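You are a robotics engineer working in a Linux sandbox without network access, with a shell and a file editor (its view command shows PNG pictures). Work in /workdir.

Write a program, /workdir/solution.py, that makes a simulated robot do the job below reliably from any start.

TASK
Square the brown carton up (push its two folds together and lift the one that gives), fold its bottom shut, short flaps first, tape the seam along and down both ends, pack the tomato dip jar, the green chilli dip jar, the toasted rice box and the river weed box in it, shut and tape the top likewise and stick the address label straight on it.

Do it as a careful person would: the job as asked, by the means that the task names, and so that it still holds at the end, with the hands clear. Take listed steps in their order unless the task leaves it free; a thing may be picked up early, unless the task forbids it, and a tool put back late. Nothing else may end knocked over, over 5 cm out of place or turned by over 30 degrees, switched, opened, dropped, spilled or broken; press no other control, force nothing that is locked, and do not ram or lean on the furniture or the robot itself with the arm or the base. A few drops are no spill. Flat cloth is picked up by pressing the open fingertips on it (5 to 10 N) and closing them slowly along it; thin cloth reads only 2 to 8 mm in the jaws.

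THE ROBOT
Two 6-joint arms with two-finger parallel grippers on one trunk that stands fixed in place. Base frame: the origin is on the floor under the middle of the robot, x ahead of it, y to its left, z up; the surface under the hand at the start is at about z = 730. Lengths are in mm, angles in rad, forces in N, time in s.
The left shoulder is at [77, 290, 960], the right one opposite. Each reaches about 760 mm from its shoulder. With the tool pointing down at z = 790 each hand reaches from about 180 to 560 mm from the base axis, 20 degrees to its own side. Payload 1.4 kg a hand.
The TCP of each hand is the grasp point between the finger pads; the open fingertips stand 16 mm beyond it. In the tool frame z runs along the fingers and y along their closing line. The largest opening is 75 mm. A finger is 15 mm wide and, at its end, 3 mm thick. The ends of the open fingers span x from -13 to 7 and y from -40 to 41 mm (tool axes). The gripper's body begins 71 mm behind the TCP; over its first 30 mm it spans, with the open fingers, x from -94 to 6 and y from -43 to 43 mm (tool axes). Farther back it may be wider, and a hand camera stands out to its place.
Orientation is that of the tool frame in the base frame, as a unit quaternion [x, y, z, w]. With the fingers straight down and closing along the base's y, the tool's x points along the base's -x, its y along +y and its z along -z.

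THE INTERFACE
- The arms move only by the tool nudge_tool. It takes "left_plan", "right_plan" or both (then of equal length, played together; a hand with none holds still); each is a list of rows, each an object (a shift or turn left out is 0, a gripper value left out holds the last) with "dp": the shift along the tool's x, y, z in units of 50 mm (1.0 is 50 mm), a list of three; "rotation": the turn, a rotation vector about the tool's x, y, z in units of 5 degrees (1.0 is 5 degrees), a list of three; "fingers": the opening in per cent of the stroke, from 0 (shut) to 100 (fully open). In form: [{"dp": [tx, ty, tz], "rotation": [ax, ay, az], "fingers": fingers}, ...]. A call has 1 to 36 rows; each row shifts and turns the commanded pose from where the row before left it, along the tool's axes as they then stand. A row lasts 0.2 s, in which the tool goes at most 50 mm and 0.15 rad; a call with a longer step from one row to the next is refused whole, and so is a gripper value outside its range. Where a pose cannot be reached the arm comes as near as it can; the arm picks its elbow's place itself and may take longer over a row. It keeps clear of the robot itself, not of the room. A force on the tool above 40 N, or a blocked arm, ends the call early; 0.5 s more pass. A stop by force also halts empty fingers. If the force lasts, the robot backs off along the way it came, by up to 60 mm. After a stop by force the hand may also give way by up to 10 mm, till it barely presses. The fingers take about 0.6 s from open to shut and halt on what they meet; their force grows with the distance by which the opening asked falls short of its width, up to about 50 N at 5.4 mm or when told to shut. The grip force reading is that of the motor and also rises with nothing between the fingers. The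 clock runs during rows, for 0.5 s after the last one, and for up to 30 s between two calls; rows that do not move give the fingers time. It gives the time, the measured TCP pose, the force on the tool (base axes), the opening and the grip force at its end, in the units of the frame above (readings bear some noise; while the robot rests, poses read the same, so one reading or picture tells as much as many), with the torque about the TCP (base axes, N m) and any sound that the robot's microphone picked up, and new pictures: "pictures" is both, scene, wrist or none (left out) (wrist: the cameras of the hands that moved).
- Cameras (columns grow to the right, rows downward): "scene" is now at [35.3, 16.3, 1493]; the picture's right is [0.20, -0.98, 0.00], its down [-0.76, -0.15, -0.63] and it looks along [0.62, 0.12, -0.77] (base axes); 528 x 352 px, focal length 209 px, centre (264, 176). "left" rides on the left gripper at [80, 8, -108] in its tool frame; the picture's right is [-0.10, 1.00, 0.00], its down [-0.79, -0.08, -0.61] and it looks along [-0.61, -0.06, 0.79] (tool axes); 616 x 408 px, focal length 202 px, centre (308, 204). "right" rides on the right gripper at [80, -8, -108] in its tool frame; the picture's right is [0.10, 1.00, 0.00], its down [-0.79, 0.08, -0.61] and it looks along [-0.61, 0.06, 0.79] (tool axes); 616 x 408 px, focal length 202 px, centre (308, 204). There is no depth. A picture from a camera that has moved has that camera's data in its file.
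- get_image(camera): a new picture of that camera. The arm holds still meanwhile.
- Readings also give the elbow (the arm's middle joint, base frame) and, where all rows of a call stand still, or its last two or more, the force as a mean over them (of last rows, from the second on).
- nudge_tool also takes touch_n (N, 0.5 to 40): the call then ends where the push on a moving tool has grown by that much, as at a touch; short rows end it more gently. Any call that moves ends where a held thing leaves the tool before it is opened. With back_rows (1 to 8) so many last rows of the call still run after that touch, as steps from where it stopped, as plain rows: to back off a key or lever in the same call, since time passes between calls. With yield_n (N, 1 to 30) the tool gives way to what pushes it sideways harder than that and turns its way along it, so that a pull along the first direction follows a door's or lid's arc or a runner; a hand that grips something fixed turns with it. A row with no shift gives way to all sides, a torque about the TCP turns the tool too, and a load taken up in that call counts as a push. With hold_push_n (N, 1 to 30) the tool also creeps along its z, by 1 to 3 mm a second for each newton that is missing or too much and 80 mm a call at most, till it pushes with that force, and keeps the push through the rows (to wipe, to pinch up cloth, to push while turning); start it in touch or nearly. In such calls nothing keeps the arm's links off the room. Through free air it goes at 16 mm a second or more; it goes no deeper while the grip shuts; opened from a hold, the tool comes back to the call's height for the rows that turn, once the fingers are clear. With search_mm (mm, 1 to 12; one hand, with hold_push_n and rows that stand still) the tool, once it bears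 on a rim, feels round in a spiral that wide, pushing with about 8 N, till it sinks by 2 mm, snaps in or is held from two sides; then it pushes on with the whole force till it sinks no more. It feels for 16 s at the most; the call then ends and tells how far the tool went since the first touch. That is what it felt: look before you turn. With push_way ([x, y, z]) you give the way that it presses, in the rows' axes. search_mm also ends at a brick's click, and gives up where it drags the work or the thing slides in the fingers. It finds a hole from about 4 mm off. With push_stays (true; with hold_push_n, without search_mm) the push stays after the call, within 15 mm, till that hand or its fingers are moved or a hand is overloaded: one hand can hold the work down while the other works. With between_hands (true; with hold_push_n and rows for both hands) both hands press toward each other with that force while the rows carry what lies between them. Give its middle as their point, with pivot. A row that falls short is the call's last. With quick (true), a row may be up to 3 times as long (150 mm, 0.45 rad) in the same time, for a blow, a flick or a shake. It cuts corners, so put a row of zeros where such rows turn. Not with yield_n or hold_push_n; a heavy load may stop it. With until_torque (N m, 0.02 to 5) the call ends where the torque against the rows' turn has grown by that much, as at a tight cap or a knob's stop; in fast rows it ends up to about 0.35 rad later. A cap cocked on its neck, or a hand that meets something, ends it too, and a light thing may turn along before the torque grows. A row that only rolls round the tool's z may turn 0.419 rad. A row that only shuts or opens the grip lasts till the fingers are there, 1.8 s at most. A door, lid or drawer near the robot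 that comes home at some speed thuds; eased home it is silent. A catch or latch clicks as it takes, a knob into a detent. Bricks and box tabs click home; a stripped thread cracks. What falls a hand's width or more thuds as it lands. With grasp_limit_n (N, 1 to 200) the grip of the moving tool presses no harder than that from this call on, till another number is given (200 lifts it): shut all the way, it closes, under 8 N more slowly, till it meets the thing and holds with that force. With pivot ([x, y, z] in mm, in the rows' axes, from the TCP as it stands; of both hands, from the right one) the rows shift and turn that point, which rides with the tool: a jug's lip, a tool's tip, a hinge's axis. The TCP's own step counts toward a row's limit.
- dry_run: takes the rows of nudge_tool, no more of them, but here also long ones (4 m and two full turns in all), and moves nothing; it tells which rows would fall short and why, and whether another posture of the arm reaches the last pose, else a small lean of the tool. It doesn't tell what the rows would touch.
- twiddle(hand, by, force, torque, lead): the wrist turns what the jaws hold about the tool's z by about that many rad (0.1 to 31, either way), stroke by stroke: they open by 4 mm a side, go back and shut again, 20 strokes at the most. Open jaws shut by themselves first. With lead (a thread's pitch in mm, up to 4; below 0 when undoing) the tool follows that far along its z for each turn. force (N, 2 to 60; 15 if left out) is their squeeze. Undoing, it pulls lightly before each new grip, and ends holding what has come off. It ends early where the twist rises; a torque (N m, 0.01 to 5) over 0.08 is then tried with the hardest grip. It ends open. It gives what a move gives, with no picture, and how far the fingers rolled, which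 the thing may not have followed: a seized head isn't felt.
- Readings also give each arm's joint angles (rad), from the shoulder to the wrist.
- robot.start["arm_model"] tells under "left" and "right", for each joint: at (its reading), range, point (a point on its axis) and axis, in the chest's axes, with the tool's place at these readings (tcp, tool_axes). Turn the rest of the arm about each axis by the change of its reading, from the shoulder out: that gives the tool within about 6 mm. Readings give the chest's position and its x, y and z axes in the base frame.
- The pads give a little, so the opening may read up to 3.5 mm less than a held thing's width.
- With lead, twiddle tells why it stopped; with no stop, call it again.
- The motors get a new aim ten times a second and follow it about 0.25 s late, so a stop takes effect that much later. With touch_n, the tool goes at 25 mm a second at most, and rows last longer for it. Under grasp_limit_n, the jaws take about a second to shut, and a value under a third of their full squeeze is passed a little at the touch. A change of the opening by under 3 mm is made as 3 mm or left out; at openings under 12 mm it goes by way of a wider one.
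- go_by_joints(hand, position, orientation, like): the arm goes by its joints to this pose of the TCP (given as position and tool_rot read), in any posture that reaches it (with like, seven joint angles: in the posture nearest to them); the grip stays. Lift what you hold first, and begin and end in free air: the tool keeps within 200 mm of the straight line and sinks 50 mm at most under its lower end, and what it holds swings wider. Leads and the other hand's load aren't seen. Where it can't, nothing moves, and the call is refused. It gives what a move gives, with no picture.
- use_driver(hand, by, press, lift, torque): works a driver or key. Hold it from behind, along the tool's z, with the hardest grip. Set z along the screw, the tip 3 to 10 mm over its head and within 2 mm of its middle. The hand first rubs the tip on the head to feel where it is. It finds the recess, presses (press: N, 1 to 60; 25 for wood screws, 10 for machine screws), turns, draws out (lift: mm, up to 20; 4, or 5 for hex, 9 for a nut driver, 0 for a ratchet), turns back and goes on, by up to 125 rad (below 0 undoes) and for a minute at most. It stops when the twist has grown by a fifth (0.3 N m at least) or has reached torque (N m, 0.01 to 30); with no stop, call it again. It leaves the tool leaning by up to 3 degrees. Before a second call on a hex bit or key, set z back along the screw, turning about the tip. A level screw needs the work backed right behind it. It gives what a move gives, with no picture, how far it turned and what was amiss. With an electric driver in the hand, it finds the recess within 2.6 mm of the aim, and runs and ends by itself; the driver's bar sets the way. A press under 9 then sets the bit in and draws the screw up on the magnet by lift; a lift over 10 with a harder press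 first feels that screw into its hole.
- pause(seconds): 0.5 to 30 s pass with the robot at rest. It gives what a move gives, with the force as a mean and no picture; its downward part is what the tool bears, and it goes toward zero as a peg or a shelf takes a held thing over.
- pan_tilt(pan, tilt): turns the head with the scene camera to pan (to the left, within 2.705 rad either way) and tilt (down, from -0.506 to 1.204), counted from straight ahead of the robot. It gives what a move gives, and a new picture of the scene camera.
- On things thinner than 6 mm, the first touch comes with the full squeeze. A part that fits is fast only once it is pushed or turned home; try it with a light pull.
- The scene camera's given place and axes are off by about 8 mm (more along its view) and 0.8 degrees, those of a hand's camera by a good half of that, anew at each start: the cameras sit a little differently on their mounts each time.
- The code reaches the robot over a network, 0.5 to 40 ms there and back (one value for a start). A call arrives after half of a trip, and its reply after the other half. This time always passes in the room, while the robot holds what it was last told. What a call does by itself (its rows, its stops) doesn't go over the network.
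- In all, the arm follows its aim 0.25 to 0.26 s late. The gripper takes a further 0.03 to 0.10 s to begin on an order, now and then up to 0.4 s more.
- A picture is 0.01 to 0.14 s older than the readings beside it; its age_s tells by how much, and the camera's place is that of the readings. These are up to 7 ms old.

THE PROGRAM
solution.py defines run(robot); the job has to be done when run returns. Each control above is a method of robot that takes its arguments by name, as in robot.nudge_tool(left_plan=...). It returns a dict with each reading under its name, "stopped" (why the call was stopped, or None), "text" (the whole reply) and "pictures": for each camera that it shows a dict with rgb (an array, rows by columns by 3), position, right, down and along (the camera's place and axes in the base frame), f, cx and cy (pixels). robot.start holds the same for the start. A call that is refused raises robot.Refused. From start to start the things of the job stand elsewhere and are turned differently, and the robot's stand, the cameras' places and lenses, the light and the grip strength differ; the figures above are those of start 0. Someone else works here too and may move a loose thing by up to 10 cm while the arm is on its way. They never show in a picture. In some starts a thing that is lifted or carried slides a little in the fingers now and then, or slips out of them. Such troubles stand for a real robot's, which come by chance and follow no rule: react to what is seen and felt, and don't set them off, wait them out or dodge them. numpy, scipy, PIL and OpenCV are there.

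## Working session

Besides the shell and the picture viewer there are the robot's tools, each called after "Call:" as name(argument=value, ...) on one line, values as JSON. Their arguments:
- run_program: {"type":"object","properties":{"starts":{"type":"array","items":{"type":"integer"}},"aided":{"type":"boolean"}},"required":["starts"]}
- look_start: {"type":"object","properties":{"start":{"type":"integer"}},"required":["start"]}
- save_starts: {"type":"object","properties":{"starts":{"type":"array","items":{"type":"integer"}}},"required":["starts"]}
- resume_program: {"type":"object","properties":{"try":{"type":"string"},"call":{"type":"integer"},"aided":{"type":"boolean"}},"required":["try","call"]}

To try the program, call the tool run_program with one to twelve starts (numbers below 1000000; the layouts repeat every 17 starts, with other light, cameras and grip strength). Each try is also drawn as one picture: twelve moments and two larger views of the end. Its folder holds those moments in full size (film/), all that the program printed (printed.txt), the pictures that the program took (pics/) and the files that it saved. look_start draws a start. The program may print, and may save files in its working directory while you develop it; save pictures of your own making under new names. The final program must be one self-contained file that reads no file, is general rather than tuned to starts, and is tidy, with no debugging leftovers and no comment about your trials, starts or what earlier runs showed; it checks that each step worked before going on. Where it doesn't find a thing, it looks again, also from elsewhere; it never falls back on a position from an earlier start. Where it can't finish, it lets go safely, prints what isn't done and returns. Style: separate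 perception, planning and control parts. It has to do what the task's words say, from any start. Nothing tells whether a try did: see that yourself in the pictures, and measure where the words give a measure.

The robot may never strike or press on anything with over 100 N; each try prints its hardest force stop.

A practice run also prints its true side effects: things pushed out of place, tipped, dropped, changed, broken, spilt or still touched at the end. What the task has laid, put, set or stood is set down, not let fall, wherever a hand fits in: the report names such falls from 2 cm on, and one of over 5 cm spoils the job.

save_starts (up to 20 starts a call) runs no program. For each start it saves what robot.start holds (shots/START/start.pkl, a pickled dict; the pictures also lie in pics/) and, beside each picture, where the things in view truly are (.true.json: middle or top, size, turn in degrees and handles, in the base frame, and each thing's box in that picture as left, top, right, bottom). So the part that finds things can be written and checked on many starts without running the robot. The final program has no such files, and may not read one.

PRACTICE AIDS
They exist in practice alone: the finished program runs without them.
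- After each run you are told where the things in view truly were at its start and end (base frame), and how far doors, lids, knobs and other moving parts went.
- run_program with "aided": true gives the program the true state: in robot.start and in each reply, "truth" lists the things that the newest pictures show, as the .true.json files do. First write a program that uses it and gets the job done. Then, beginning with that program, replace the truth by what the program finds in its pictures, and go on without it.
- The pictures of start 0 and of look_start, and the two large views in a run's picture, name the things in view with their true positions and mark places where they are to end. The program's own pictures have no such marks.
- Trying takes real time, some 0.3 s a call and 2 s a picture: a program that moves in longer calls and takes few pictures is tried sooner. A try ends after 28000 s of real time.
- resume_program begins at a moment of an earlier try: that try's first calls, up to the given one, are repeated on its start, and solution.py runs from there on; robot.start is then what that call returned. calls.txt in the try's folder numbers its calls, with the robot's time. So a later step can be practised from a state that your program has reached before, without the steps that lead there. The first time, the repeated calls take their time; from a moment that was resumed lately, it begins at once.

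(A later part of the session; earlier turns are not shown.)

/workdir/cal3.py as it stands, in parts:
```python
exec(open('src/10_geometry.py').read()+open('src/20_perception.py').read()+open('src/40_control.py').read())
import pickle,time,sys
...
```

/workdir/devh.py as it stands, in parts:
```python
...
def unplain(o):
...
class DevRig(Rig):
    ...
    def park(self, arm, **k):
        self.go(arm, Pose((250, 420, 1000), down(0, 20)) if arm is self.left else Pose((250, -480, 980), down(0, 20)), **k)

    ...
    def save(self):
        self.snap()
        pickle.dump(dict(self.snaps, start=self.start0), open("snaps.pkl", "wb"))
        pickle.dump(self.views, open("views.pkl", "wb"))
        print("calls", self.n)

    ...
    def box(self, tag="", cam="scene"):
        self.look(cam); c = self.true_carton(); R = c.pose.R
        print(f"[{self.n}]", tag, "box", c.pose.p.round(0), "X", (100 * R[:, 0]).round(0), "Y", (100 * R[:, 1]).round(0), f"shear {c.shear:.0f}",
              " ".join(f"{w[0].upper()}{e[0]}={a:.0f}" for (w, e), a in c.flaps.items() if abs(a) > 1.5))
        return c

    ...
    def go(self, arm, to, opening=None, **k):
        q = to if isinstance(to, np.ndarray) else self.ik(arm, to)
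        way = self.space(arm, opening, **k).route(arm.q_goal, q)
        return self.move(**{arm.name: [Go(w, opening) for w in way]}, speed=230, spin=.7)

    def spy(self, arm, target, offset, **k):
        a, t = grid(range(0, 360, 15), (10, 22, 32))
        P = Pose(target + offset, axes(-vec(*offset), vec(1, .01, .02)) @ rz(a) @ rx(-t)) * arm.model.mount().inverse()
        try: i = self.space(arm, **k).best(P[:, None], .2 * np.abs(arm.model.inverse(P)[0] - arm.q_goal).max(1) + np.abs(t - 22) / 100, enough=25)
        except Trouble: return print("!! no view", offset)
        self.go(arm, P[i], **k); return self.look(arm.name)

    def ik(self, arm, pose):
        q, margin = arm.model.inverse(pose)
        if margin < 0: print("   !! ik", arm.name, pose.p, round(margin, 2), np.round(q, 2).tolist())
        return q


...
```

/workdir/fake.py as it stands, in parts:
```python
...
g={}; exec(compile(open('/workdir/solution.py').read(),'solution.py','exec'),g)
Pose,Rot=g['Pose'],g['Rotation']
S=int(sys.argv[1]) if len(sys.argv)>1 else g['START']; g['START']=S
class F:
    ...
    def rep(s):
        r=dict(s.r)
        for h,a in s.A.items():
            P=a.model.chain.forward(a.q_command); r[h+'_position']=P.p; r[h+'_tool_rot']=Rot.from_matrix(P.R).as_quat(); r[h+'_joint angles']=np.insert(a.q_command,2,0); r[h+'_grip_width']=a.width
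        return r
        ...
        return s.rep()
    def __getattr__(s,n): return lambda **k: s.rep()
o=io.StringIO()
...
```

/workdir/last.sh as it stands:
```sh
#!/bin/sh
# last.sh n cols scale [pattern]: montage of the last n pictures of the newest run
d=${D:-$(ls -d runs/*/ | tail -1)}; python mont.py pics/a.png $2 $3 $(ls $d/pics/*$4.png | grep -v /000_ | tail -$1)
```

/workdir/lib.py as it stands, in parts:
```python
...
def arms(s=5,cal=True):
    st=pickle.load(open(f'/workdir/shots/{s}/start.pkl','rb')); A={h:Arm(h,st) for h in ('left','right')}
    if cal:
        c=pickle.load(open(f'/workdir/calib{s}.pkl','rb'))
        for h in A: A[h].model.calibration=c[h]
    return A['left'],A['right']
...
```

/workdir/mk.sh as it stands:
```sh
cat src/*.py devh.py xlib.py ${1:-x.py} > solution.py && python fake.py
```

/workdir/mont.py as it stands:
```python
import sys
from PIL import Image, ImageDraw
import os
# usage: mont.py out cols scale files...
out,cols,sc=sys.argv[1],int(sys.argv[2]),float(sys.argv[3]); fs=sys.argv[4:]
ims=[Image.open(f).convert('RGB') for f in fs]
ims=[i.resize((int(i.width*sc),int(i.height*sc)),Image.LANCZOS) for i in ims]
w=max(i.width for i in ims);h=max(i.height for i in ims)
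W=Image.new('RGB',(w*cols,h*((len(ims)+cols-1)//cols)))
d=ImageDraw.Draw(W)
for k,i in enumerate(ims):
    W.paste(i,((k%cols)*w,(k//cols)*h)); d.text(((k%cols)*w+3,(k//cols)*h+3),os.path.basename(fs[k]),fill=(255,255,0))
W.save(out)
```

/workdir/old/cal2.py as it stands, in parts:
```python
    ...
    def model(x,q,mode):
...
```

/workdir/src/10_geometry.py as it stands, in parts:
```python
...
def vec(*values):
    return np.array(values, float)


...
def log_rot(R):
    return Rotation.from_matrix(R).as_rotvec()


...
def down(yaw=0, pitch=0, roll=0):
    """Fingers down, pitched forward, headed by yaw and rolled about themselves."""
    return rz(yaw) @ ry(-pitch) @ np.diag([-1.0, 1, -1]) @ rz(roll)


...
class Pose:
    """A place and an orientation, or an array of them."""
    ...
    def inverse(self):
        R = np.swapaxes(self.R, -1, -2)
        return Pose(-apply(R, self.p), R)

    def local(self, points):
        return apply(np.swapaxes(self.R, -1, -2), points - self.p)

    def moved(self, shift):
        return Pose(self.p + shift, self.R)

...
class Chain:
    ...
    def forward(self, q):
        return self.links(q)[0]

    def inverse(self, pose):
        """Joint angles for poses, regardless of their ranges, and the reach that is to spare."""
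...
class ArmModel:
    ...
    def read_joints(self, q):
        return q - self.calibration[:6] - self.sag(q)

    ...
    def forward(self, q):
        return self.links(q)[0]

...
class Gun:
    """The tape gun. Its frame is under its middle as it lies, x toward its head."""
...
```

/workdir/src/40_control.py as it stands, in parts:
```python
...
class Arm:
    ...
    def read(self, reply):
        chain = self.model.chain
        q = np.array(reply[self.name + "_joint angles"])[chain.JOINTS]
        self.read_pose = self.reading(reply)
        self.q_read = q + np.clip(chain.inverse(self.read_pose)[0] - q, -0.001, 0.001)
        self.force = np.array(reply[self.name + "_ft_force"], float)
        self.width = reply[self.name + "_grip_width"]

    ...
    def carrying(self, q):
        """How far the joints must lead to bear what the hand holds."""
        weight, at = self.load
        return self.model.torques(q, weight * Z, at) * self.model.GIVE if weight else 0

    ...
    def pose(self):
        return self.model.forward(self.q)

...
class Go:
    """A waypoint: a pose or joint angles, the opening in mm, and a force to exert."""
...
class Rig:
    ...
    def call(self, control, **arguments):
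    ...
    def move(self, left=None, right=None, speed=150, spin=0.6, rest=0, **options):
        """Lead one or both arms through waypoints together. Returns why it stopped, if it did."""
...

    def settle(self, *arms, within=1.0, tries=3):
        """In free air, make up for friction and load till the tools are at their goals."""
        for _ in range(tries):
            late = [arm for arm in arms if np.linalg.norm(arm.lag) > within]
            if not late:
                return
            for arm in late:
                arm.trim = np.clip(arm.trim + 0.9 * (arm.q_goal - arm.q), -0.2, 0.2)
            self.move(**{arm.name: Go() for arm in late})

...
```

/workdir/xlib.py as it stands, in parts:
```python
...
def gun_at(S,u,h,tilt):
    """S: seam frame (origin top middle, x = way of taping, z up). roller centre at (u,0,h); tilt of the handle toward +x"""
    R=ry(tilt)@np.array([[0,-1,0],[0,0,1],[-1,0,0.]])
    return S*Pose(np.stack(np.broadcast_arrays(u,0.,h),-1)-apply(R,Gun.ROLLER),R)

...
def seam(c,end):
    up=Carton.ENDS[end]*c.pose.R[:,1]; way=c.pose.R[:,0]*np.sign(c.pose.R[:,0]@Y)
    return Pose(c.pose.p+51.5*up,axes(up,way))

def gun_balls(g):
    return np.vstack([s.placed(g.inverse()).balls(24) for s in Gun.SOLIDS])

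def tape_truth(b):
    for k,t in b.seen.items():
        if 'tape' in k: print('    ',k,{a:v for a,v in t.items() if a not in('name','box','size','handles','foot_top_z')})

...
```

View /workdir/pics/a.png

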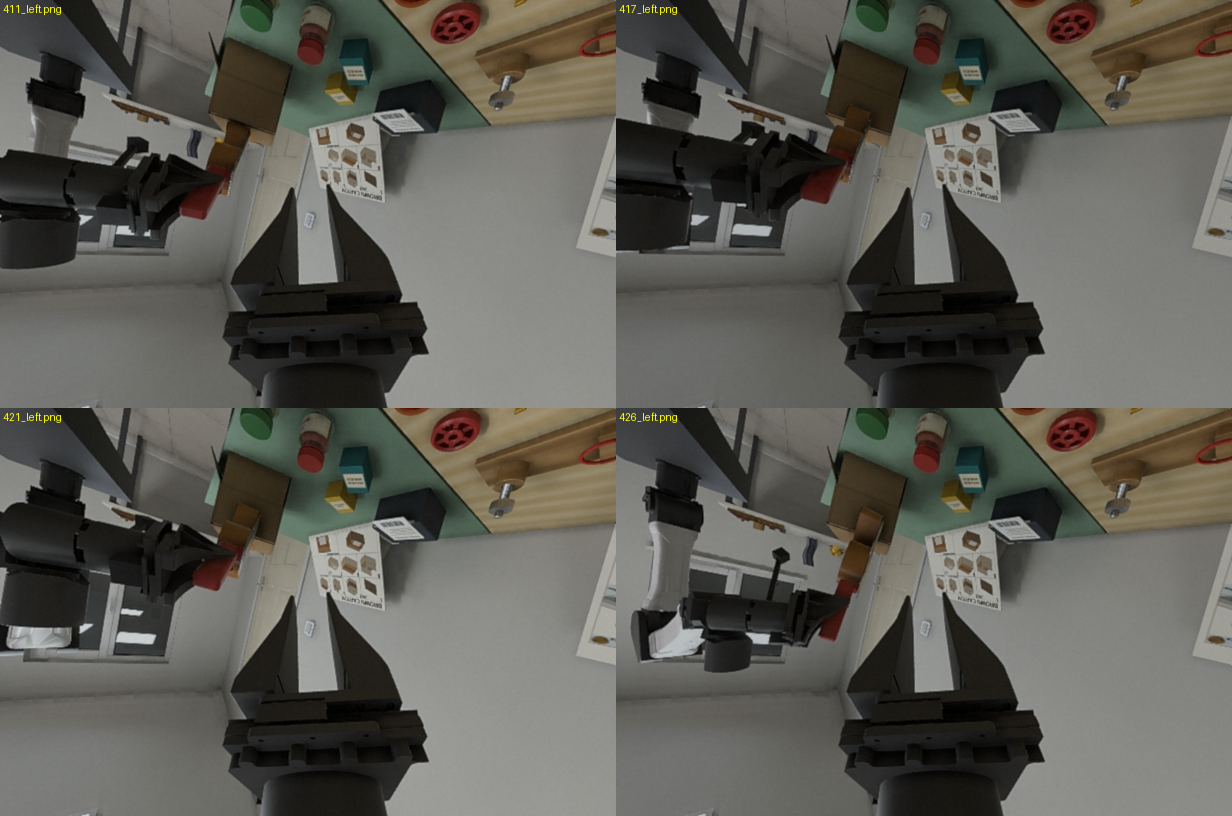

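```bash
cd /workdir && cat crop.py; ls runs/050_start5/film | head -30; python - <<'E'
from PIL import Image
import glob
fs=sorted(glob.glob('runs/050_start5/pics/*scene.png'))[-3:]+sorted(glob.glob('runs/050_start5/pics/*left.png'))[-1:]
print(fs)
ims=[Image.open(f).crop((230,130,400,260)).resize((680,520),Image.BICUBIC) for f in fs[:3]]+[Image.open(fs[3]).crop((160,30,330,160)).resize((680,520),Image.BICUBIC)]
o=Image.new('RGB',(1360,1040))
for i,m in enumerate(ims): o.paste(m,((i%2)*680,(i//2)*520))
o.resize((1020,780)).save('pics/a.png')
E
```

```text
import sys
from PIL import Image
# crop.py out scale file x0 y0 x1 y1 ...
out,sc=sys.argv[1],float(sys.argv[2]); a=sys.argv[3:]
ims=[]
for i in range(0,len(a),5):
    im=Image.open(a[i]).convert('RGB').crop(tuple(map(int,a[i+1:i+5]))); ims.append(im.resize((int(im.width*sc),int(im.height*sc)),Image.BICUBIC))
W=Image.new('RGB',(sum(i.width for i in ims),max(i.height for i in ims)));x=0
for i in ims: W.paste(i,(x,0));x+=i.width
W.save(out)
00_365s.png
01_383s.png
02_383s.png
03_400s.png
04_400s.png
05_403s.png
06_403s.png
07_405s.png
08_405s.png
09_410s.png
10_410s.png
11_410s.png
['runs/050_start5/pics/416_scene.png', 'runs/050_start5/pics/420_scene.png', 'runs/050_start5/pics/425_scene.png', 'runs/050_start5/pics/426_left.png']
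```

View /workdir/pics/a.png

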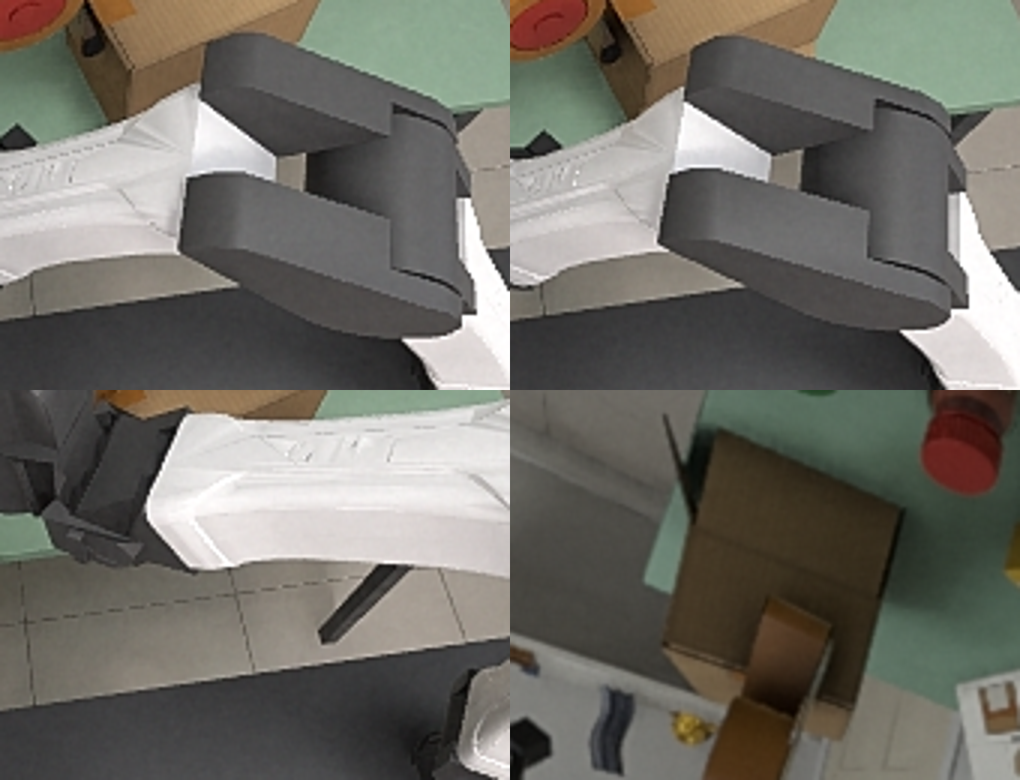

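```bash
cd /workdir && cat > x.py <<'E'
RESUME=('050_start5',368)
def main(b):
    L,R=b.left,b.right
    c=b.box(); g=b.mem['g']; S=seam(c,'bottom').moved(-4*Z)
    R.trim=R.trim*0
    b.move(right=[Go(gun_at(S,150,-40,35)*g,push=0*Z),gun_at(S,150,60,35)*g,gun_at(S,-150,90,0)*g,gun_at(S,-220,60,-10)*g],speed=100)
    c=b.box(); tape_truth(b)
    b.spy(L,S.p,S.R@vec(60,0,190),carton=c)
    b.spy(L,S((105,0,-20)),S.R@vec(150,0,80),carton=c)
    b.park(L,carton=c); b.box()
E
./mk.sh
```

```text
ok
calls 378
```

Call:
resume_program(try="050_start5", call=368, aided=true)

```text
start 5: the program ran to its end; ended at 430 s after 10 calls; force stops 0; side effects: ct gun is still touched; picture: runs/051_start5/film.png
truly, at the start (base frame, mm): brown carton middle [442.0, -131.0, 732.0], turned -83.0 degrees; tomato dip jar middle [474.0, 133.0, 763.0], turned -75.0 degrees; brown carton inside top [400.0, -136.0, 808.0], turned -83.0 degrees; green chilli dip jar middle [381.0, 132.0, 763.0], turned -157.0 degrees; toasted rice box middle [627.0, 25.0, 750.0], turned 73.0 degrees; river weed box middle [582.0, 121.0, 747.0], turned -123.0 degrees; address label middle [736.0, 132.0, 805.0], turned -97.0 degrees; brown carton left bottom flap middle [356.0, -112.0, 738.0], turned to 0.0 degrees (shut 90.0, open 0.0); brown carton front bottom flap middle [356.0, -142.0, 732.0], turned to 0.0 degrees (shut 90.0, open 0.0); brown carton left wall middle [438.0, -101.0, 738.0], turned to 2.0 degrees (shut 90.0, open 0.0); brown carton back bottom flap middle [376.0, -291.0, 741.0], turned to 0.0 degrees (shut 90.0, open 0.0); black die middle [516.0, 440.0, 742.0], turned -90.0 degrees; brass die middle [516.0, 360.0, 742.0], turned -90.0 degrees;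 brown carton back wall middle [461.0, -280.0, 741.0], turned to 178.0 degrees (shut 90.0, open 0.0); brown carton left top flap middle [520.0, -91.0, 738.0], turned to 0.0 degrees (shut 90.0, open 0.0); brown carton front top flap middle [528.0, -120.0, 732.0], turned to 0.0 degrees (shut 90.0, open 0.0)
truly, at the end (base frame, mm): brown carton middle [400.0, -204.0, 850.0], turned -73.0 degrees; tomato dip jar middle [474.0, 133.0, 763.0], turned -75.0 degrees; brown carton inside top [472.0, -182.0, 894.0], turned -73.0 degrees; green chilli dip jar middle [381.0, 132.0, 763.0], turned -157.0 degrees; toasted rice box middle [627.0, 25.0, 750.0], turned 73.0 degrees; river weed box middle [582.0, 121.0, 747.0], turned -123.0 degrees; address label middle [736.0, 132.0, 805.0], turned -97.0 degrees; red tape gun middle [554.0, -450.0, 1102.0], turned 106.0 degrees; black die middle [516.0, 440.0, 742.0], turned -90.0 degrees; brown carton back bottom flap middle [509.0, -172.0, 901.0], turned to 90.2 degrees (shut 90.0, open 0.0); brown carton front bottom flap middle [435.0, -193.0, 899.0], turned to 90.3 degrees (shut 90.0, open 0.0); brass die middle [516.0, 360.0, 742.0], turned -90.0 degrees; copper die middle [516.0, 280.0, 742.0], turned -90.0 degrees; brown carton back wall middle [547.0, -160.0, 854.0], turned to 90.9 degrees (shut 90.0, open 0.0); light switch rocker middle [984.0, -500.0, 1193.0], turned to 7.0 degrees (shut -7.0, open 7.0); brown carton left bottom flap middle [451.0, -117.0, 896.0], turned to 90.0 degrees (shut 90.0, open 0.0)
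truly, parts that move: brown carton left bottom flap turns from 90 (shut) to 0 (open) degrees: 0 at the start, 0 to 90 on the way, 90 at the end; brown carton front bottom flap turns from 90 (shut) to 0 (open) degrees: 0 at the start, 0 to 90.4 on the way, 90.3 at the end; brown carton left wall turns from 90 (shut) to 0 (open) degrees: 2 at the start, 2 to 89.1 on the way, 89.1 at the end; brown carton back bottom flap turns from 90 (shut) to 0 (open) degrees: 0 at the start, 0 to 90.3 on the way, 90.2 at the end; brown carton back wall turns from 90 (shut) to 0 (open) degrees: 178 at the start, 90.9 to 178 on the way, 90.9 at the end; brown carton left top flap turns from 90 (shut) to 0 (open) degrees: 0 at the start, 0 to 1.4 on the way, 0.2 at the end; brown carton front top flap turns from 90 (shut) to 0 (open) degrees: 0 at the start, -27 to 0 on the way, -27 at the end; brown carton back top flap turns from 90 (shut) to 0 (open) degrees: 0.6 at the start, 0.6 to 0.6 on the way, 0.6 at the end
[369]  box [ 467. -173.  852.] X [ 31. -95.   0.] Y [   2.    1. -100.] shear 89 Fb=90 Ft=-27 Rb=90 Bb=90 Lb=90
[372]  box [ 468. -183.  852.] X [ 31. -95.  -0.] Y [   2.    1. -100.] shear 89 Fb=90 Ft=-27 Rb=90 Bb=90 Lb=90
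     red tape gun {'centre': [554.0, -450.0, 1102.0], 'yaw': 106.0, 'tilt': 90}
[378]  box [ 468. -184.  852.] X [ 31. -95.   0.] Y [   3.    1. -100.] shear 89 Fb=90 Ft=-27 Rb=90 Bb=90 Lb=90
calls 378
```

```bash
cd /workdir && ./last.sh 4 2 1
```

```text
(no output)
```

View /workdir/pics/a.png

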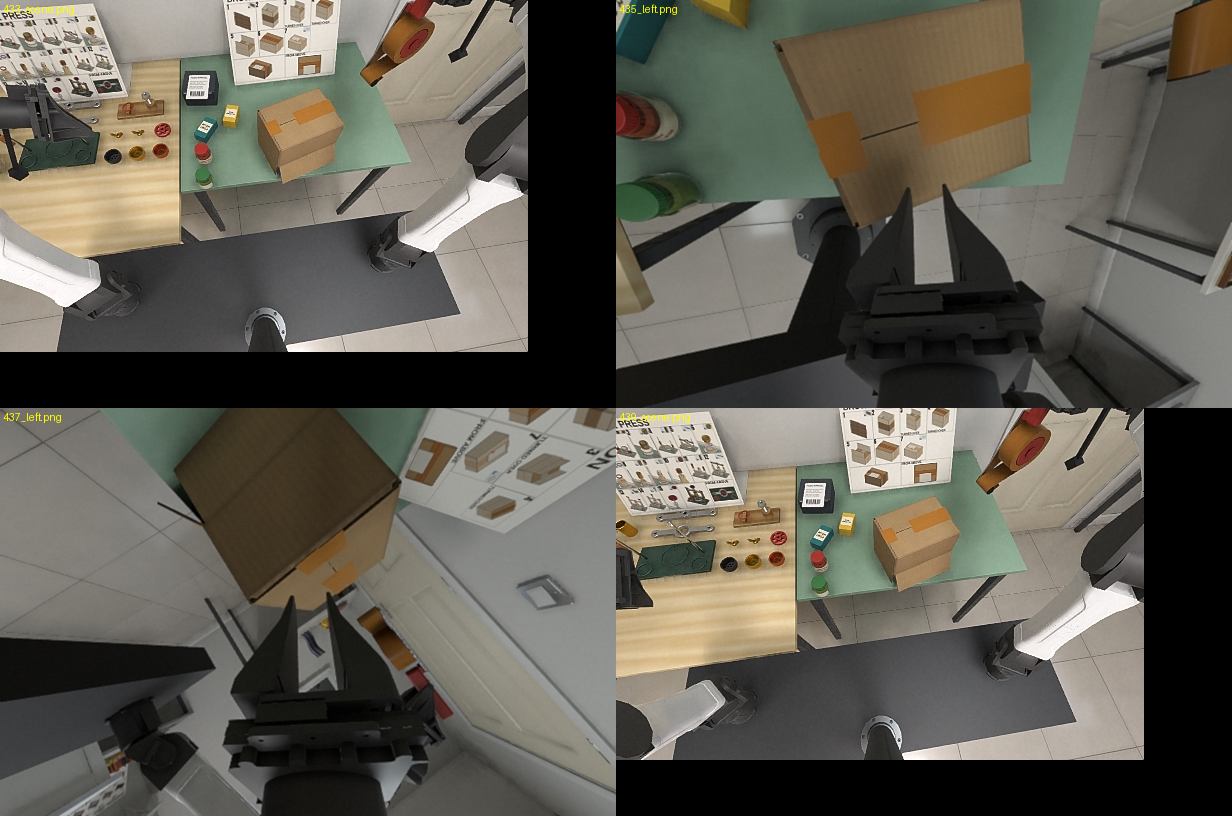

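```bash
cd /workdir && python crop.py pics/a.png 3 runs/051_start5/pics/435_left.png 150 20 430 240 runs/051_start5/pics/437_left.png 230 60 410 220
```

```text
(no output)
```

View /workdir/pics/a.png

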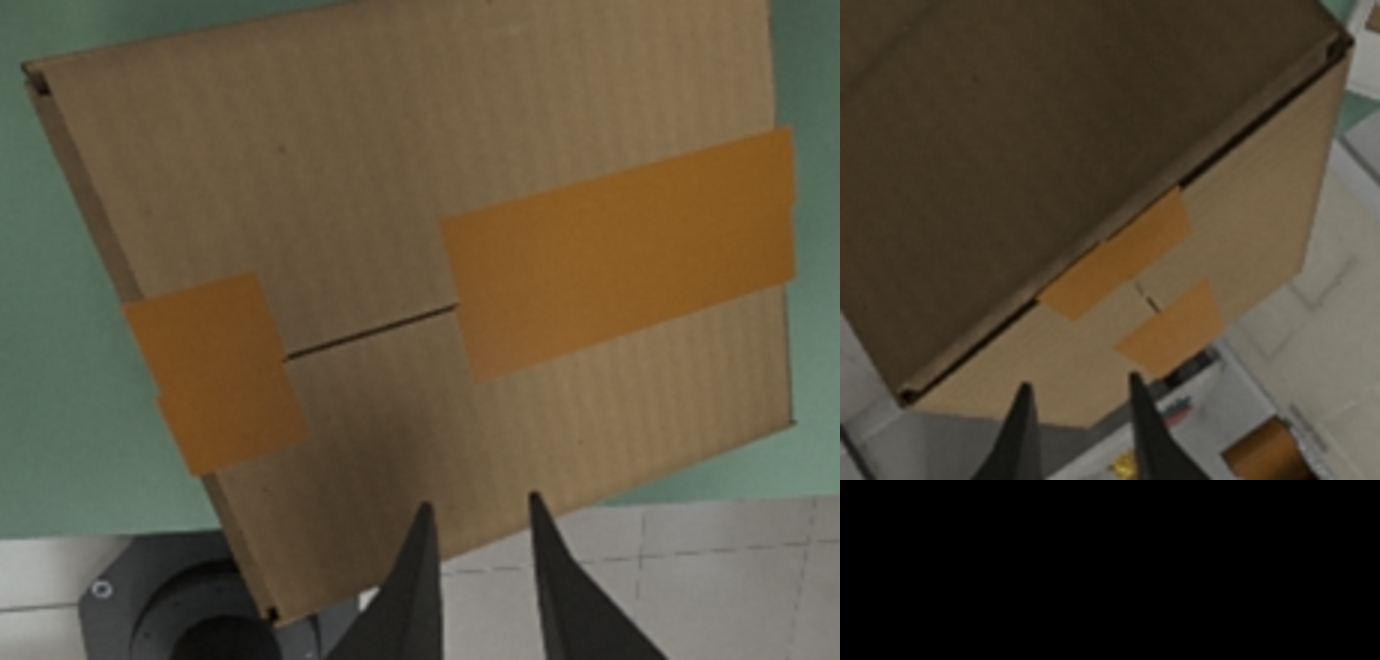

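```bash
cd /workdir
cat > /tmp/fr.py <<'E'
exec(open('/workdir/lib.py').read())
rows=[]
for run in sorted(glob.glob('/workdir/runs/*/snaps.pkl')):
    S=pickle.load(open(run,'rb')); ks=sorted(k for k in S if k!='start')
    st=run.split('start')[-1].split('/')[0]
    for a,b in zip(ks,ks[1:]):
        for h in('left','right'):
            try: A,B=unplain(S[a]),unplain(S[b]); q0,q1,qc=A['read'+h]['q_read'],B['read'+h]['q_read'],B[h]['q_command']
            except Exception as e: continue
            if len(q0)!=6 or np.abs(B[h]['lead']).max()>0 or B[h]['load'][0] or B['read'+h]['width']<15 and B['read'+h]['width']>1: continue
            if np.abs(q1-q0).max()>.01: rows.append((int(st),h=='left',*(q1-q0),*(qc-q1),*q1))
R=np.unique(np.array(rows),axis=0); print(len(R),np.unique(R[:,0]))
for left in (0,1):
  for j in range(6):
    r=R[R[:,1]==left]; d,e=r[:,2+j],np.degrees(r[:,8+j])
    p,n=e[d>.02],e[d<-.02]
    print('L' if left else 'R',j,'+',np.percentile(p,(10,50,90)).round(2).tolist(),'-',np.percentile(n,(10,50,90)).round(2).tolist(),len(p),len(n))
E
python /tmp/fr.py
```

```text
Traceback (most recent call last):
  File "/tmp/fr.py", line 10, in <module>
    if len(q0)!=6 or np.abs(B[h]['lead']).max()>0 or B[h]['load'][0] or B['read'+h]['width']<15 and B['read'+h]['width']>1: continue
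                                                     ~~~~^^^^^^^^
KeyError: 'load'
```

```bash
cd /workdir && sed -i "s/B\[h\]\['load'\]\[0\]/B[h].get('load',(0,))[0]/" /tmp/fr.py && python /tmp/fr.py
```

```text
255 [5.]
R 0 + [-0.02, 0.2, 0.75] - [-0.43, -0.12, 0.32] 29 30
R 1 + [-0.33, 0.76, 1.76] - [-1.31, -0.07, 1.1] 40 36
R 2 + [-0.43, 0.09, 2.27] - [-1.22, -0.28, 0.92] 39 44
R 3 + [-2.56, -0.2, 0.81] - [-2.02, -0.35, 0.5] 31 57
R 4 + [-2.47, -0.31, 0.42] - [-2.87, -0.44, 0.05] 30 31
R 5 + [-0.32, 0.21, 1.59] - [-0.57, -0.16, 1.0] 33 33
L 0 + [-0.16, 0.17, 0.56] - [-7.22, -0.12, 0.13] 34 28
L 1 + [-0.01, 0.39, 2.4] - [-0.59, -0.16, 1.96] 47 33
L 2 + [-0.48, 0.29, 2.7] - [-1.53, -0.46, 0.58] 39 40
L 3 + [-10.22, -0.56, 0.68] - [-6.93, -0.77, 0.28] 35 57
L 4 + [-1.53, -0.04, 0.37] - [-1.41, -0.24, 3.21] 26 45
L 5 + [-0.73, 0.31, 4.7] - [-1.11, -0.11, 0.47] 30 37
```

```bash
cd /workdir && cat > x.py <<'E'
RESUME=('051_start5',378)
def main(b):
    L,R=b.left,b.right
    c=b.box(); g=b.mem['g']; S=seam(c,'bottom').moved(-4*Z)
    np.set_printoptions(precision=2)
    for arm,q0 in ((R,R.q_goal),(L,b.ik(L,Pose((420,330,1000),down(0,30))))):
        arm.trim=arm.trim*0
        for sp in (150,30):
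            out=[]
            for sg in (1,-1,1,-1):
                b.move(**{arm.name:[q0-sg*.05,q0]},speed=sp); out.append(np.degrees(arm.q_goal-arm.q))
            print(arm.name,sp,'half diff',(out[0]-out[1])/2,(out[2]-out[3])/2,'mean',np.mean(out,0))
        b.move(**{arm.name:Go()},rest=10); print('   later',np.degrees(arm.q_goal-arm.q)-out[-1])
    R.held=gun_balls(g)
    b.spy(R,S((-105,0,-30)),S.R@vec(-200,30,130),carton=c,skip=('gun',))
E
./mk.sh
```

```text
ok
!! no view [  29.06 -200.28  129.79]
calls 397
```

```bash
cd /workdir && cat >> x.py <<'E'
E
python - <<'E'
s=open('/workdir/x.py').read()
s=s.replace("    b.spy(R,S((-105,0,-30)),S.R@vec(-200,30,130),carton=c,skip=('gun',))","    for o in ((-200,150,200),(-150,200,150),(-120,100,300)):\n        if b.spy(R,S((-105,0,-30)),S.R@vec(*o),carton=c,skip=('gun',)): break")
open('/workdir/x.py','w').write(s)
E
./mk.sh
```

```text
ok
calls 399
```

Call:
resume_program(try="051_start5", call=378, aided=true)

```text
start 5: the program ran to its end; ended at 484 s after 21 calls; force stops 0; side effects: ct gun is still touched; picture: runs/052_start5/film.png
truly, at the start (base frame, mm): brown carton middle [442.0, -131.0, 732.0], turned -83.0 degrees; tomato dip jar middle [474.0, 133.0, 763.0], turned -75.0 degrees; brown carton inside top [400.0, -136.0, 808.0], turned -83.0 degrees; green chilli dip jar middle [381.0, 132.0, 763.0], turned -157.0 degrees; toasted rice box middle [627.0, 25.0, 750.0], turned 73.0 degrees; river weed box middle [582.0, 121.0, 747.0], turned -123.0 degrees; address label middle [736.0, 132.0, 805.0], turned -97.0 degrees; brown carton left bottom flap middle [356.0, -112.0, 738.0], turned to 0.0 degrees (shut 90.0, open 0.0); brown carton front bottom flap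 middle [356.0, -142.0, 732.0], turned to 0.0 degrees (shut 90.0, open 0.0); brown carton left wall middle [438.0, -101.0, 738.0], turned to 2.0 degrees (shut 90.0, open 0.0); brown carton back bottom flap middle [376.0, -291.0, 741.0], turned to 0.0 degrees (shut 90.0, open 0.0); black die middle [516.0, 440.0, 742.0], turned -90.0 degrees; brass die middle [516.0, 360.0, 742.0], turned -90.0 degrees; brown carton back wall middle [461.0, -280.0, 741.0], turned to 178.0 degrees (shut 90.0, open 0.0); brown carton left top flap middle [520.0, -91.0, 738.0], turned to 0.0 degrees (shut 90.0, open 0.0); brown carton front top flap middle [528.0, -120.0, 732.0], turned to 0.0 degrees (shut 90.0, open 0.0)
truly, at the end (base frame, mm): brown carton middle [400.0, -204.0, 850.0], turned -73.0 degrees; tomato dip jar middle [474.0, 133.0, 763.0], turned -75.0 degrees; brown carton inside top [472.0, -182.0, 894.0], turned -73.0 degrees; green chilli dip jar middle [381.0, 132.0, 763.0], turned -157.0 degrees; toasted rice box middle [627.0, 25.0, 750.0], turned 73.0 degrees; river weed box middle [582.0, 121.0, 747.0], turned -123.0 degrees; address label middle [736.0, 132.0, 805.0], turned -97.0 degrees; red tape gun middle [466.0, -477.0, 982.0], turned -84.0 degrees; brown carton right bottom flap middle [493.0, -248.0, 896.0], turned to 90.0 degrees (shut 90.0, open 0.0); brown carton right wall middle [505.0, -284.0, 852.0], turned to 89.1 degrees (shut 90.0, open 0.0); brown carton front bottom flap middle [435.0, -193.0, 899.0], turned to 90.3 degrees (shut 90.0, open 0.0); brown carton back bottom flap middle [509.0, -172.0, 901.0], turned to 90.2 degrees (shut 90.0, open 0.0); brown carton right top flap middle [507.0, -283.0, 770.0], turned to 0.6 degrees (shut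 90.0, open 0.0); brass die middle [516.0, 360.0, 742.0], turned -90.0 degrees; copper die middle [516.0, 280.0, 742.0], turned -90.0 degrees; black die middle [516.0, 440.0, 742.0], turned -90.0 degrees
truly, parts that move: brown carton left bottom flap turns from 90 (shut) to 0 (open) degrees: 0 at the start, 0 to 90 on the way, 90 at the end; brown carton front bottom flap turns from 90 (shut) to 0 (open) degrees: 0 at the start, 0 to 90.3 on the way, 90.3 at the end; brown carton left wall turns from 90 (shut) to 0 (open) degrees: 2 at the start, 2 to 89.1 on the way, 89.1 at the end; brown carton back bottom flap turns from 90 (shut) to 0 (open) degrees: 0 at the start, 0 to 90.2 on the way, 90.2 at the end; brown carton back wall turns from 90 (shut) to 0 (open) degrees: 178 at the start, 90.9 to 178 on the way, 90.9 at the end; brown carton left top flap turns from 90 (shut) to 0 (open) degrees: 0 at the start, 0 to 0.2 on the way, 0.2 at the end; brown carton front top flap turns from 90 (shut) to 0 (open) degrees: 0 at the start, -27 to 0 on the way, -27 at the end; brown carton back top flap turns from 90 (shut) to 0 (open) degrees: 0.6 at the start, 0.6 to 0.6 on the way, 0.6 at the end
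[379]  box [ 468. -184.  852.] X [ 31. -95.   0.] Y [   3.    1. -100.] shear 89 Fb=90 Ft=-27 Rb=90 Bb=90 Lb=90
right 150 half diff [ 0.01  0.44  0.57 -0.12  0.17 -0.01] [-0.01  0.64  0.23 -0.07  0.31 -0.07] mean [-1.39  0.43  3.34 -6.73 -2.1   4.08]
right 30 half diff [0.23 0.27 0.17 0.09 0.26 0.24] [ 0.24  0.26  0.36 -0.23  0.33  0.27] mean [-1.46  0.62  2.97 -6.64 -2.32  4.17]
   later [ 0.   -0.   -0.   -0.   -0.09 -0.08]
left 150 half diff [0.19 0.22 0.12 0.34 0.27 0.29] [-0.02  0.4   0.06  0.35 -0.03 -0.08] mean [-0.35  0.27  1.25 -2.95 -2.54  0.33]
left 30 half diff [0.25 0.1  0.3  0.23 0.43 0.28] [0.02 0.41 0.05 0.36 0.21 0.2 ] mean [-0.26  0.29  1.46 -3.2  -2.44  0.53]
   later [-0.01  0.04 -0.   -0.   -0.04 -0.01]
calls 399
```

```bash
cd /workdir && ./last.sh 1 1 1.3
```

```text
(no output)
```

View /workdir/pics/a.png

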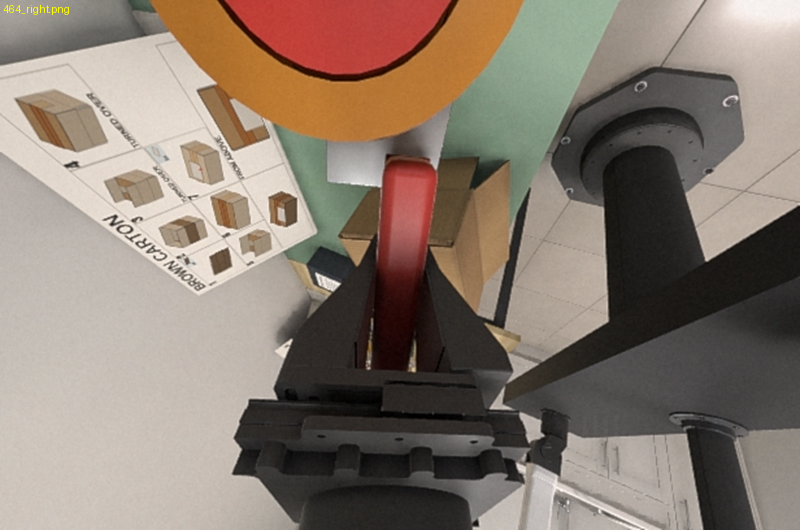

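```bash
cd /workdir && cat > /tmp/fr.py <<'E'
exec(open('/workdir/lib.py').read())
S=pickle.load(open('/workdir/runs/052_start5/snaps.pkl','rb')); ks=sorted(k for k in S if k!='start')
A=dict(zip(('left','right'),arms()))
for h in A:
    last=np.zeros(6); prev=None; a=A[h]
    for k in ks:
        s=unplain(S[k]); d=s[h]; qr=s['read'+h]['q_read']
        if len(qr)!=6 or np.abs(d['lead']).max()>0: continue
        a.load=d.get('load',(0,0)); 
        if prev is not None and np.abs(d['q_command']-prev).max()<.3: continue
        prev=d['q_command']
        D=s['read'+h]['read_pose']*a.model.chain.forward(d['q_command']-a.carrying(qr)).inverse()
        print(h[0],k,'e',np.degrees(d['q_command']-qr-a.carrying(qr)),'Drot',np.degrees(log_rot(D.R)),'dp',(D(d['command'].p)-d['command'].p).round(0),'load' if a.load[0] else '')
E
python /tmp/fr.py; grep -n -i "stop\|reach" runs/052_start5/calls.txt | head -20; head -c 600 runs/052_start5/calls.txt
```

```text
l 0 e [0. 0. 0. 0. 0. 0.] Drot [-0. -0.  0.] dp [-0. -0.  0.] 
l 1 e [ 0.2  0.3 -0.6  0.3 -0.5  0.1] Drot [ 0.4 -0.3  0.2] dp [-0.  3. -1.] 
l 39 e [ 0.  -0.6 -0.4  0.6 -0.2 -0. ] Drot [0.3 0.3 0.1] dp [ 1.  1. -5.] 
l 55 e [ 0.1  0.2 -0.1  0.3  0.   0. ] Drot [-0.3 -0.1  0.1] dp [1. 0. 1.] 
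l 64 e [ 0.2  0.1 -0.6 -0.8  0.5 -0.2] Drot [ 1.   0.6 -0.2] dp [ 0.  2. -6.] 
l 66 e [-0.  -0.2 -0.3 -0.9  0.2  0.3] Drot [ 1.5  0.7 -0.4] dp [-1.  2. -6.] 
l 68 e [-0.  -0.4 -0.1 -0.6 -0.4  0.6] Drot [ 1.6  0.5 -0.2] dp [-1.  3. -6.] 
l 80 e [-0.4  0.  -0.   0.5 -0.4 -0.4] Drot [ 0.4 -0.1  0.1] dp [ 2.  0. -0.] 
l 94 e [ 0.6  0.8  0.4 -0.2  0.6  0.4] Drot [-1.  -0.9  0. ] dp [3. 2. 9.] 
l 155 e [-0.9  0.3  2.4 -2.3 -2.6 -0.1] Drot [ 2.2  1.1 -0.1] dp [-3.  2. 11.] 
l 164 e [ 0.1 -0.6 -0.1 -1.2 -0.3 -0.4] Drot [1.5 1.3 0.6] dp [-3.  5. -6.] 
l 205 e [-0.2 -0.4 -1.4  0.1  0.5 -0.7] Drot [0.8 1.8 0.2] dp [ -8.   3. -12.] 
l 208 e [ 0.   2.5 -6.9  2.3 -0.2 -0.2] Drot [1.5 1.3 0.3] dp [-3.  4. -9.] 
l 215 e [-0.2  2.   0.6 -6.8 -1.4  2.7] Drot [2.1 1.2 0.7] dp [-5.  3. -2.] 
l 249 e [ 0.4  0.2 -1.1 -7.9 -3.7 -1.5] Drot [4.4 9.1 4. ] dp [ -2.   6. -18.] 
l 251 e [  0.4   0.7   0.2 -10.3  -1.1   7.1] Drot [2.1 1.8 0.5] dp [-7.  5. -9.] 
l 259 e [  0.6   4.1  -2.  -12.6   0.1   9.3] Drot [2.1 0.7 0.5] dp [-6.  6. -5.] 
l 265 e [ 0.2  1.5 -2.2 -2.4  0.1  1.5] Drot [2.3 1.2 0.3] dp [-4.  6. -9.] 
l 270 e [-0.1  0.4  2.1 -2.5 -2.2  0.4] Drot [1.8 1.2 0.3] dp [-6.  3. 10.] 
l 306 e [-0.3 -0.  -1.5 -1.1 -1.  -0.1] Drot [2.2 1.5 0.5] dp [ -6.   6. -14.] 
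l 341 e [-0.2 -0.6 -0.5 -1.3 -1.1 -0.2] Drot [2.  1.6 0.7] dp [ -4.   4. -12.] 
l 345 e [ 0.3  1.4 -0.  -1.  -2.8 -1.1] Drot [2.3 1.8 0.6] dp [-9.  4.  3.] 
l 373 e [-0.1 -0.  -1.3 -1.5  0.1 -1.1] Drot [2.  1.8 0.9] dp [ -5.   8. -12.] 
l 375 e [-0.2 -0.4  0.1 -2.8 -1.   0.2] Drot [2.8 1.4 0.4] dp [ -5.   7. -11.] 
l 377 e [-0.7  0.2  3.  -2.9 -2.9 -0.1] Drot [2.4 1.3 0.4] dp [-5.  3. 14.] 
l 389 e [-0.1  0.3  1.3 -2.4 -2.1  0.6] Drot [2.  1.  0.5] dp [-6.  5.  6.] 
r 0 e [0. 0. 0. 0. 0. 0.] Drot [-0.  0.  0.] dp [ 0.  0. -0.] 
r 1 e [-0.1  0.7 -1.1  0.5 -0.  -0. ] Drot [-0.1 -0.1  0.1] dp [-2.  1.  1.] 
r 3 e [-0.1  0.9 -0.9  0.8 -0.1 -0.4] Drot [-0.2 -0.5 -0.3] dp [1. 1. 2.] 
r 47 e [-0.3 -0.  -0.8  0.8 -0.5 -0.3] Drot [-0.5  0.1 -0.1] dp [-0.  1. -4.] 
r 54 e [-0.2  0.  -0.2 -0.   0.3 -0.1] Drot [ 0.4 -0.   0.1] dp [ 0.  2. -1.] 
r 81 e [ 0.1  0.2 -0.3  0.1  0.1  0.2] Drot [ 0.1 -0.   0.1] dp [-1. -0. -1.] 
r 87 e [ 0.   0.5 -0.4  0.4  0.6  0.1] Drot [ 0.7 -0.   0.4] dp [-1.  1.  2.] 
r 93 e [ 0.1 -0.  -0.6  0.4 -0.   0.2] Drot [0.1 0.2 0.1] dp [-1.  0. -3.] 
r 102 e [ 0.2  0.7 -1.1  0.7  0.3 -0.5] Drot [ 0.4 -0.3 -0.7] dp [-2. -1. -1.] 
r 143 e [0. 0. 0. 0. 0. 0.] Drot [ 0. -0. -0.] dp [0. 0. 0.] 
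r 147 e [-0.3 -0.4 -0.2 -0.7 -1.7 -0.3] Drot [-2.   0.6 -0.3] dp [-2. -4. -3.] 
r 156 e [ 0.3  1.8  0.3 -0.9 -2.7 -1.2] Drot [-2.8  0.5 -0.4] dp [-4. -4.  3.] 
r 160 e [ 0.7  1.   0.1 -1.  -3.2 -0.9] Drot [-3.2  1.  -0.8] dp [-2. -7. -3.] 
r 212 e [ 0.4  1.1  0.9 -1.  -2.5 -1.1] Drot [-2.5  0.6 -0.4] dp [-1. -5.  3.] 
r 214 e [-0.3  1.1  2.4 -2.4 -2.2  0.1] Drot [-2.3  0.8 -0.2] dp [-4. -3. 15.] 
r 222 e [ 0.1 -0.2 -0.5 -1.1 -2.   0.4] Drot [-2.5  0.7 -0.6] dp [-3. -9. -5.] 
r 238 e [ 0.3  0.9  0.   0.2 -2.6 -1. ] Drot [-2.6  0.3 -0.4] dp [-1. -4. -1.] 
r 253 e [ 0.8  1.1  0.6 -5.3 -0.3  3.3] Drot [-1.   0.5  0.2] dp [-4. -5.  2.] 
r 255 e [ 0.5 -0.   1.7 -6.5 -2.9  4.1] Drot [-3.   1.6 -0.2] dp [-3. -4. -6.] 
r 258 e [-0.8  1.2  2.2 -1.7 -2.5 -0.6] Drot [-2.7  0.6 -0.4] dp [-2. -3. 15.] 
r 272 e [ 0.9  1.3  0.3 -1.5 -2.1  2. ] Drot [-2.8  0.5 -0.3] dp [ -5. -13.   9.] 
r 278 e [ 0.6  1.8  0.6 -1.1 -2.5  1. ] Drot [-3.2 -0.5 -0.3] dp [ -1. -13.  17.] load
r 286 e [-1.   0.9  2.9 -2.8 -2.2 -0.1] Drot [-2.1  0.9  0.2] dp [-2. -0. 17.] 
r 288 e [ 0.7  1.6  0.7 -1.  -2.5  0.7] Drot [-2.9  0.4 -0.3] dp [ -5. -12.  14.] 
r 300 e [-0.1  2.3  1.8 -6.2 -0.8  4.6] Drot [-3.1 -0.1 -0.1] dp [-3.  1. 12.] load
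r 370 e [-1.4  0.7  3.3 -4.4 -2.6  4. ] Drot [-3.9 -0.5 -0.6] dp [-1.  8. 14.] load
r 398 e [-0.5  0.6  1.7 -0.7 -3.   0.6] Drot [-3.5 -0.6 -0. ] dp [ 1. -5. 12.] load
1 4.4 s nudge_tool
2 7.5 s nudge_tool
3 8.9 s nudge_tool
4 9.7 s nudge_tool
5 10.4 s nudge_tool
6 11.1 s nudge_tool
7 12.2 s nudge_tool
8 13.4 s nudge_tool
9 14.1 s nudge_tool
10 14.8 s nudge_tool
11 15.5 s nudge_tool
12 16.7 s nudge_tool
13 16.7 s get_image
14 16.7 s get_image
15 17.7 s nudge_tool
16 17.7 s get_image
17 18.6 s nudge_tool
18 18.7 s get_image
19 19.8 s nudge_tool
20 19.8 s get_image
21 20.8 s nudge_tool
22 20.8 s get_image
23 22.3 s nudge_tool
24 22.4 s get_image
25 23.9 s nudge_tool
26 23.9 s get_image
27 25.2 s nudge_tool
28 25.3 s get_image
29 26.6 s nudge_tool
30 26.6 s get
```

```bash
cd /workdir && python - <<'E'
s=open('src/40_control.py').read()
s=s.replace('''    def settle(self, *arms''','''    def anchor(self, arm):
        """In free air, give the command as an absolute pose: stops and limits make it drift."""
        arm.trim = np.zeros(6)
        arm.q_command = arm.model.read_joints(arm.q_goal) + arm.carrying(arm.q_goal)
        arm.command = arm.model.chain.forward(arm.q_command)
        self.call("go_by_joints", hand=arm.name, position=arm.command.p.tolist(),
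                  orientation=Rotation.from_matrix(arm.command.R).as_quat().tolist(),
                  like=np.insert(arm.q_command, 2, 0).tolist())

    def settle(self, *arms''')
open('src/40_control.py','w').write(s)
s=open('fake.py').read()
s=s.replace("    def __getattr__","""    def go_by_joints(s,hand,position,orientation,like):
        a=s.A[hand]; a.command=Pose(position,Rot.from_quat(orientation).as_matrix()); a.q_command=a.model.chain.inverse(a.command)[0]; return s.rep()
    def __getattr__""")
open('fake.py','w').write(s)
E
cat > x.py <<'E'
RESUME=('052_start5',399)
def main(b):
    L,R=b.left,b.right
    c=b.box(); g=b.mem['g']; S=seam(c,'bottom').moved(-4*Z)
    np.set_printoptions(precision=2)
    def show(a,t): print(t,a.name,b.last.get('time'),np.degrees(a.q_goal-a.q),a.lag)
    for a in (L,R):
        show(a,'before'); b.anchor(a); show(a,'after'); b.anchor(a); show(a,'again')
    R.held=gun_balls(g)
    for P in (gun_at(S,-150,60,-25),gun_at(S,-50,60,0),gun_at(S,50,60,40),gun_at(S,150,60,60)):
        b.go(R,P*g,carton=c,skip=('gun',)); show(R,'gun'); print('   roller',S.local(R.pose(g.inverse()(Gun.ROLLER))))
    for P in (Pose((250,420,1000),down(0,20)),Pose((450,300,850),down(-20,30)),Pose((500,400,1100),down(0,70))):
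        b.go(L,P,carton=c); show(L,'free')
E
./mk.sh
```

```text
ok
calls 411
```

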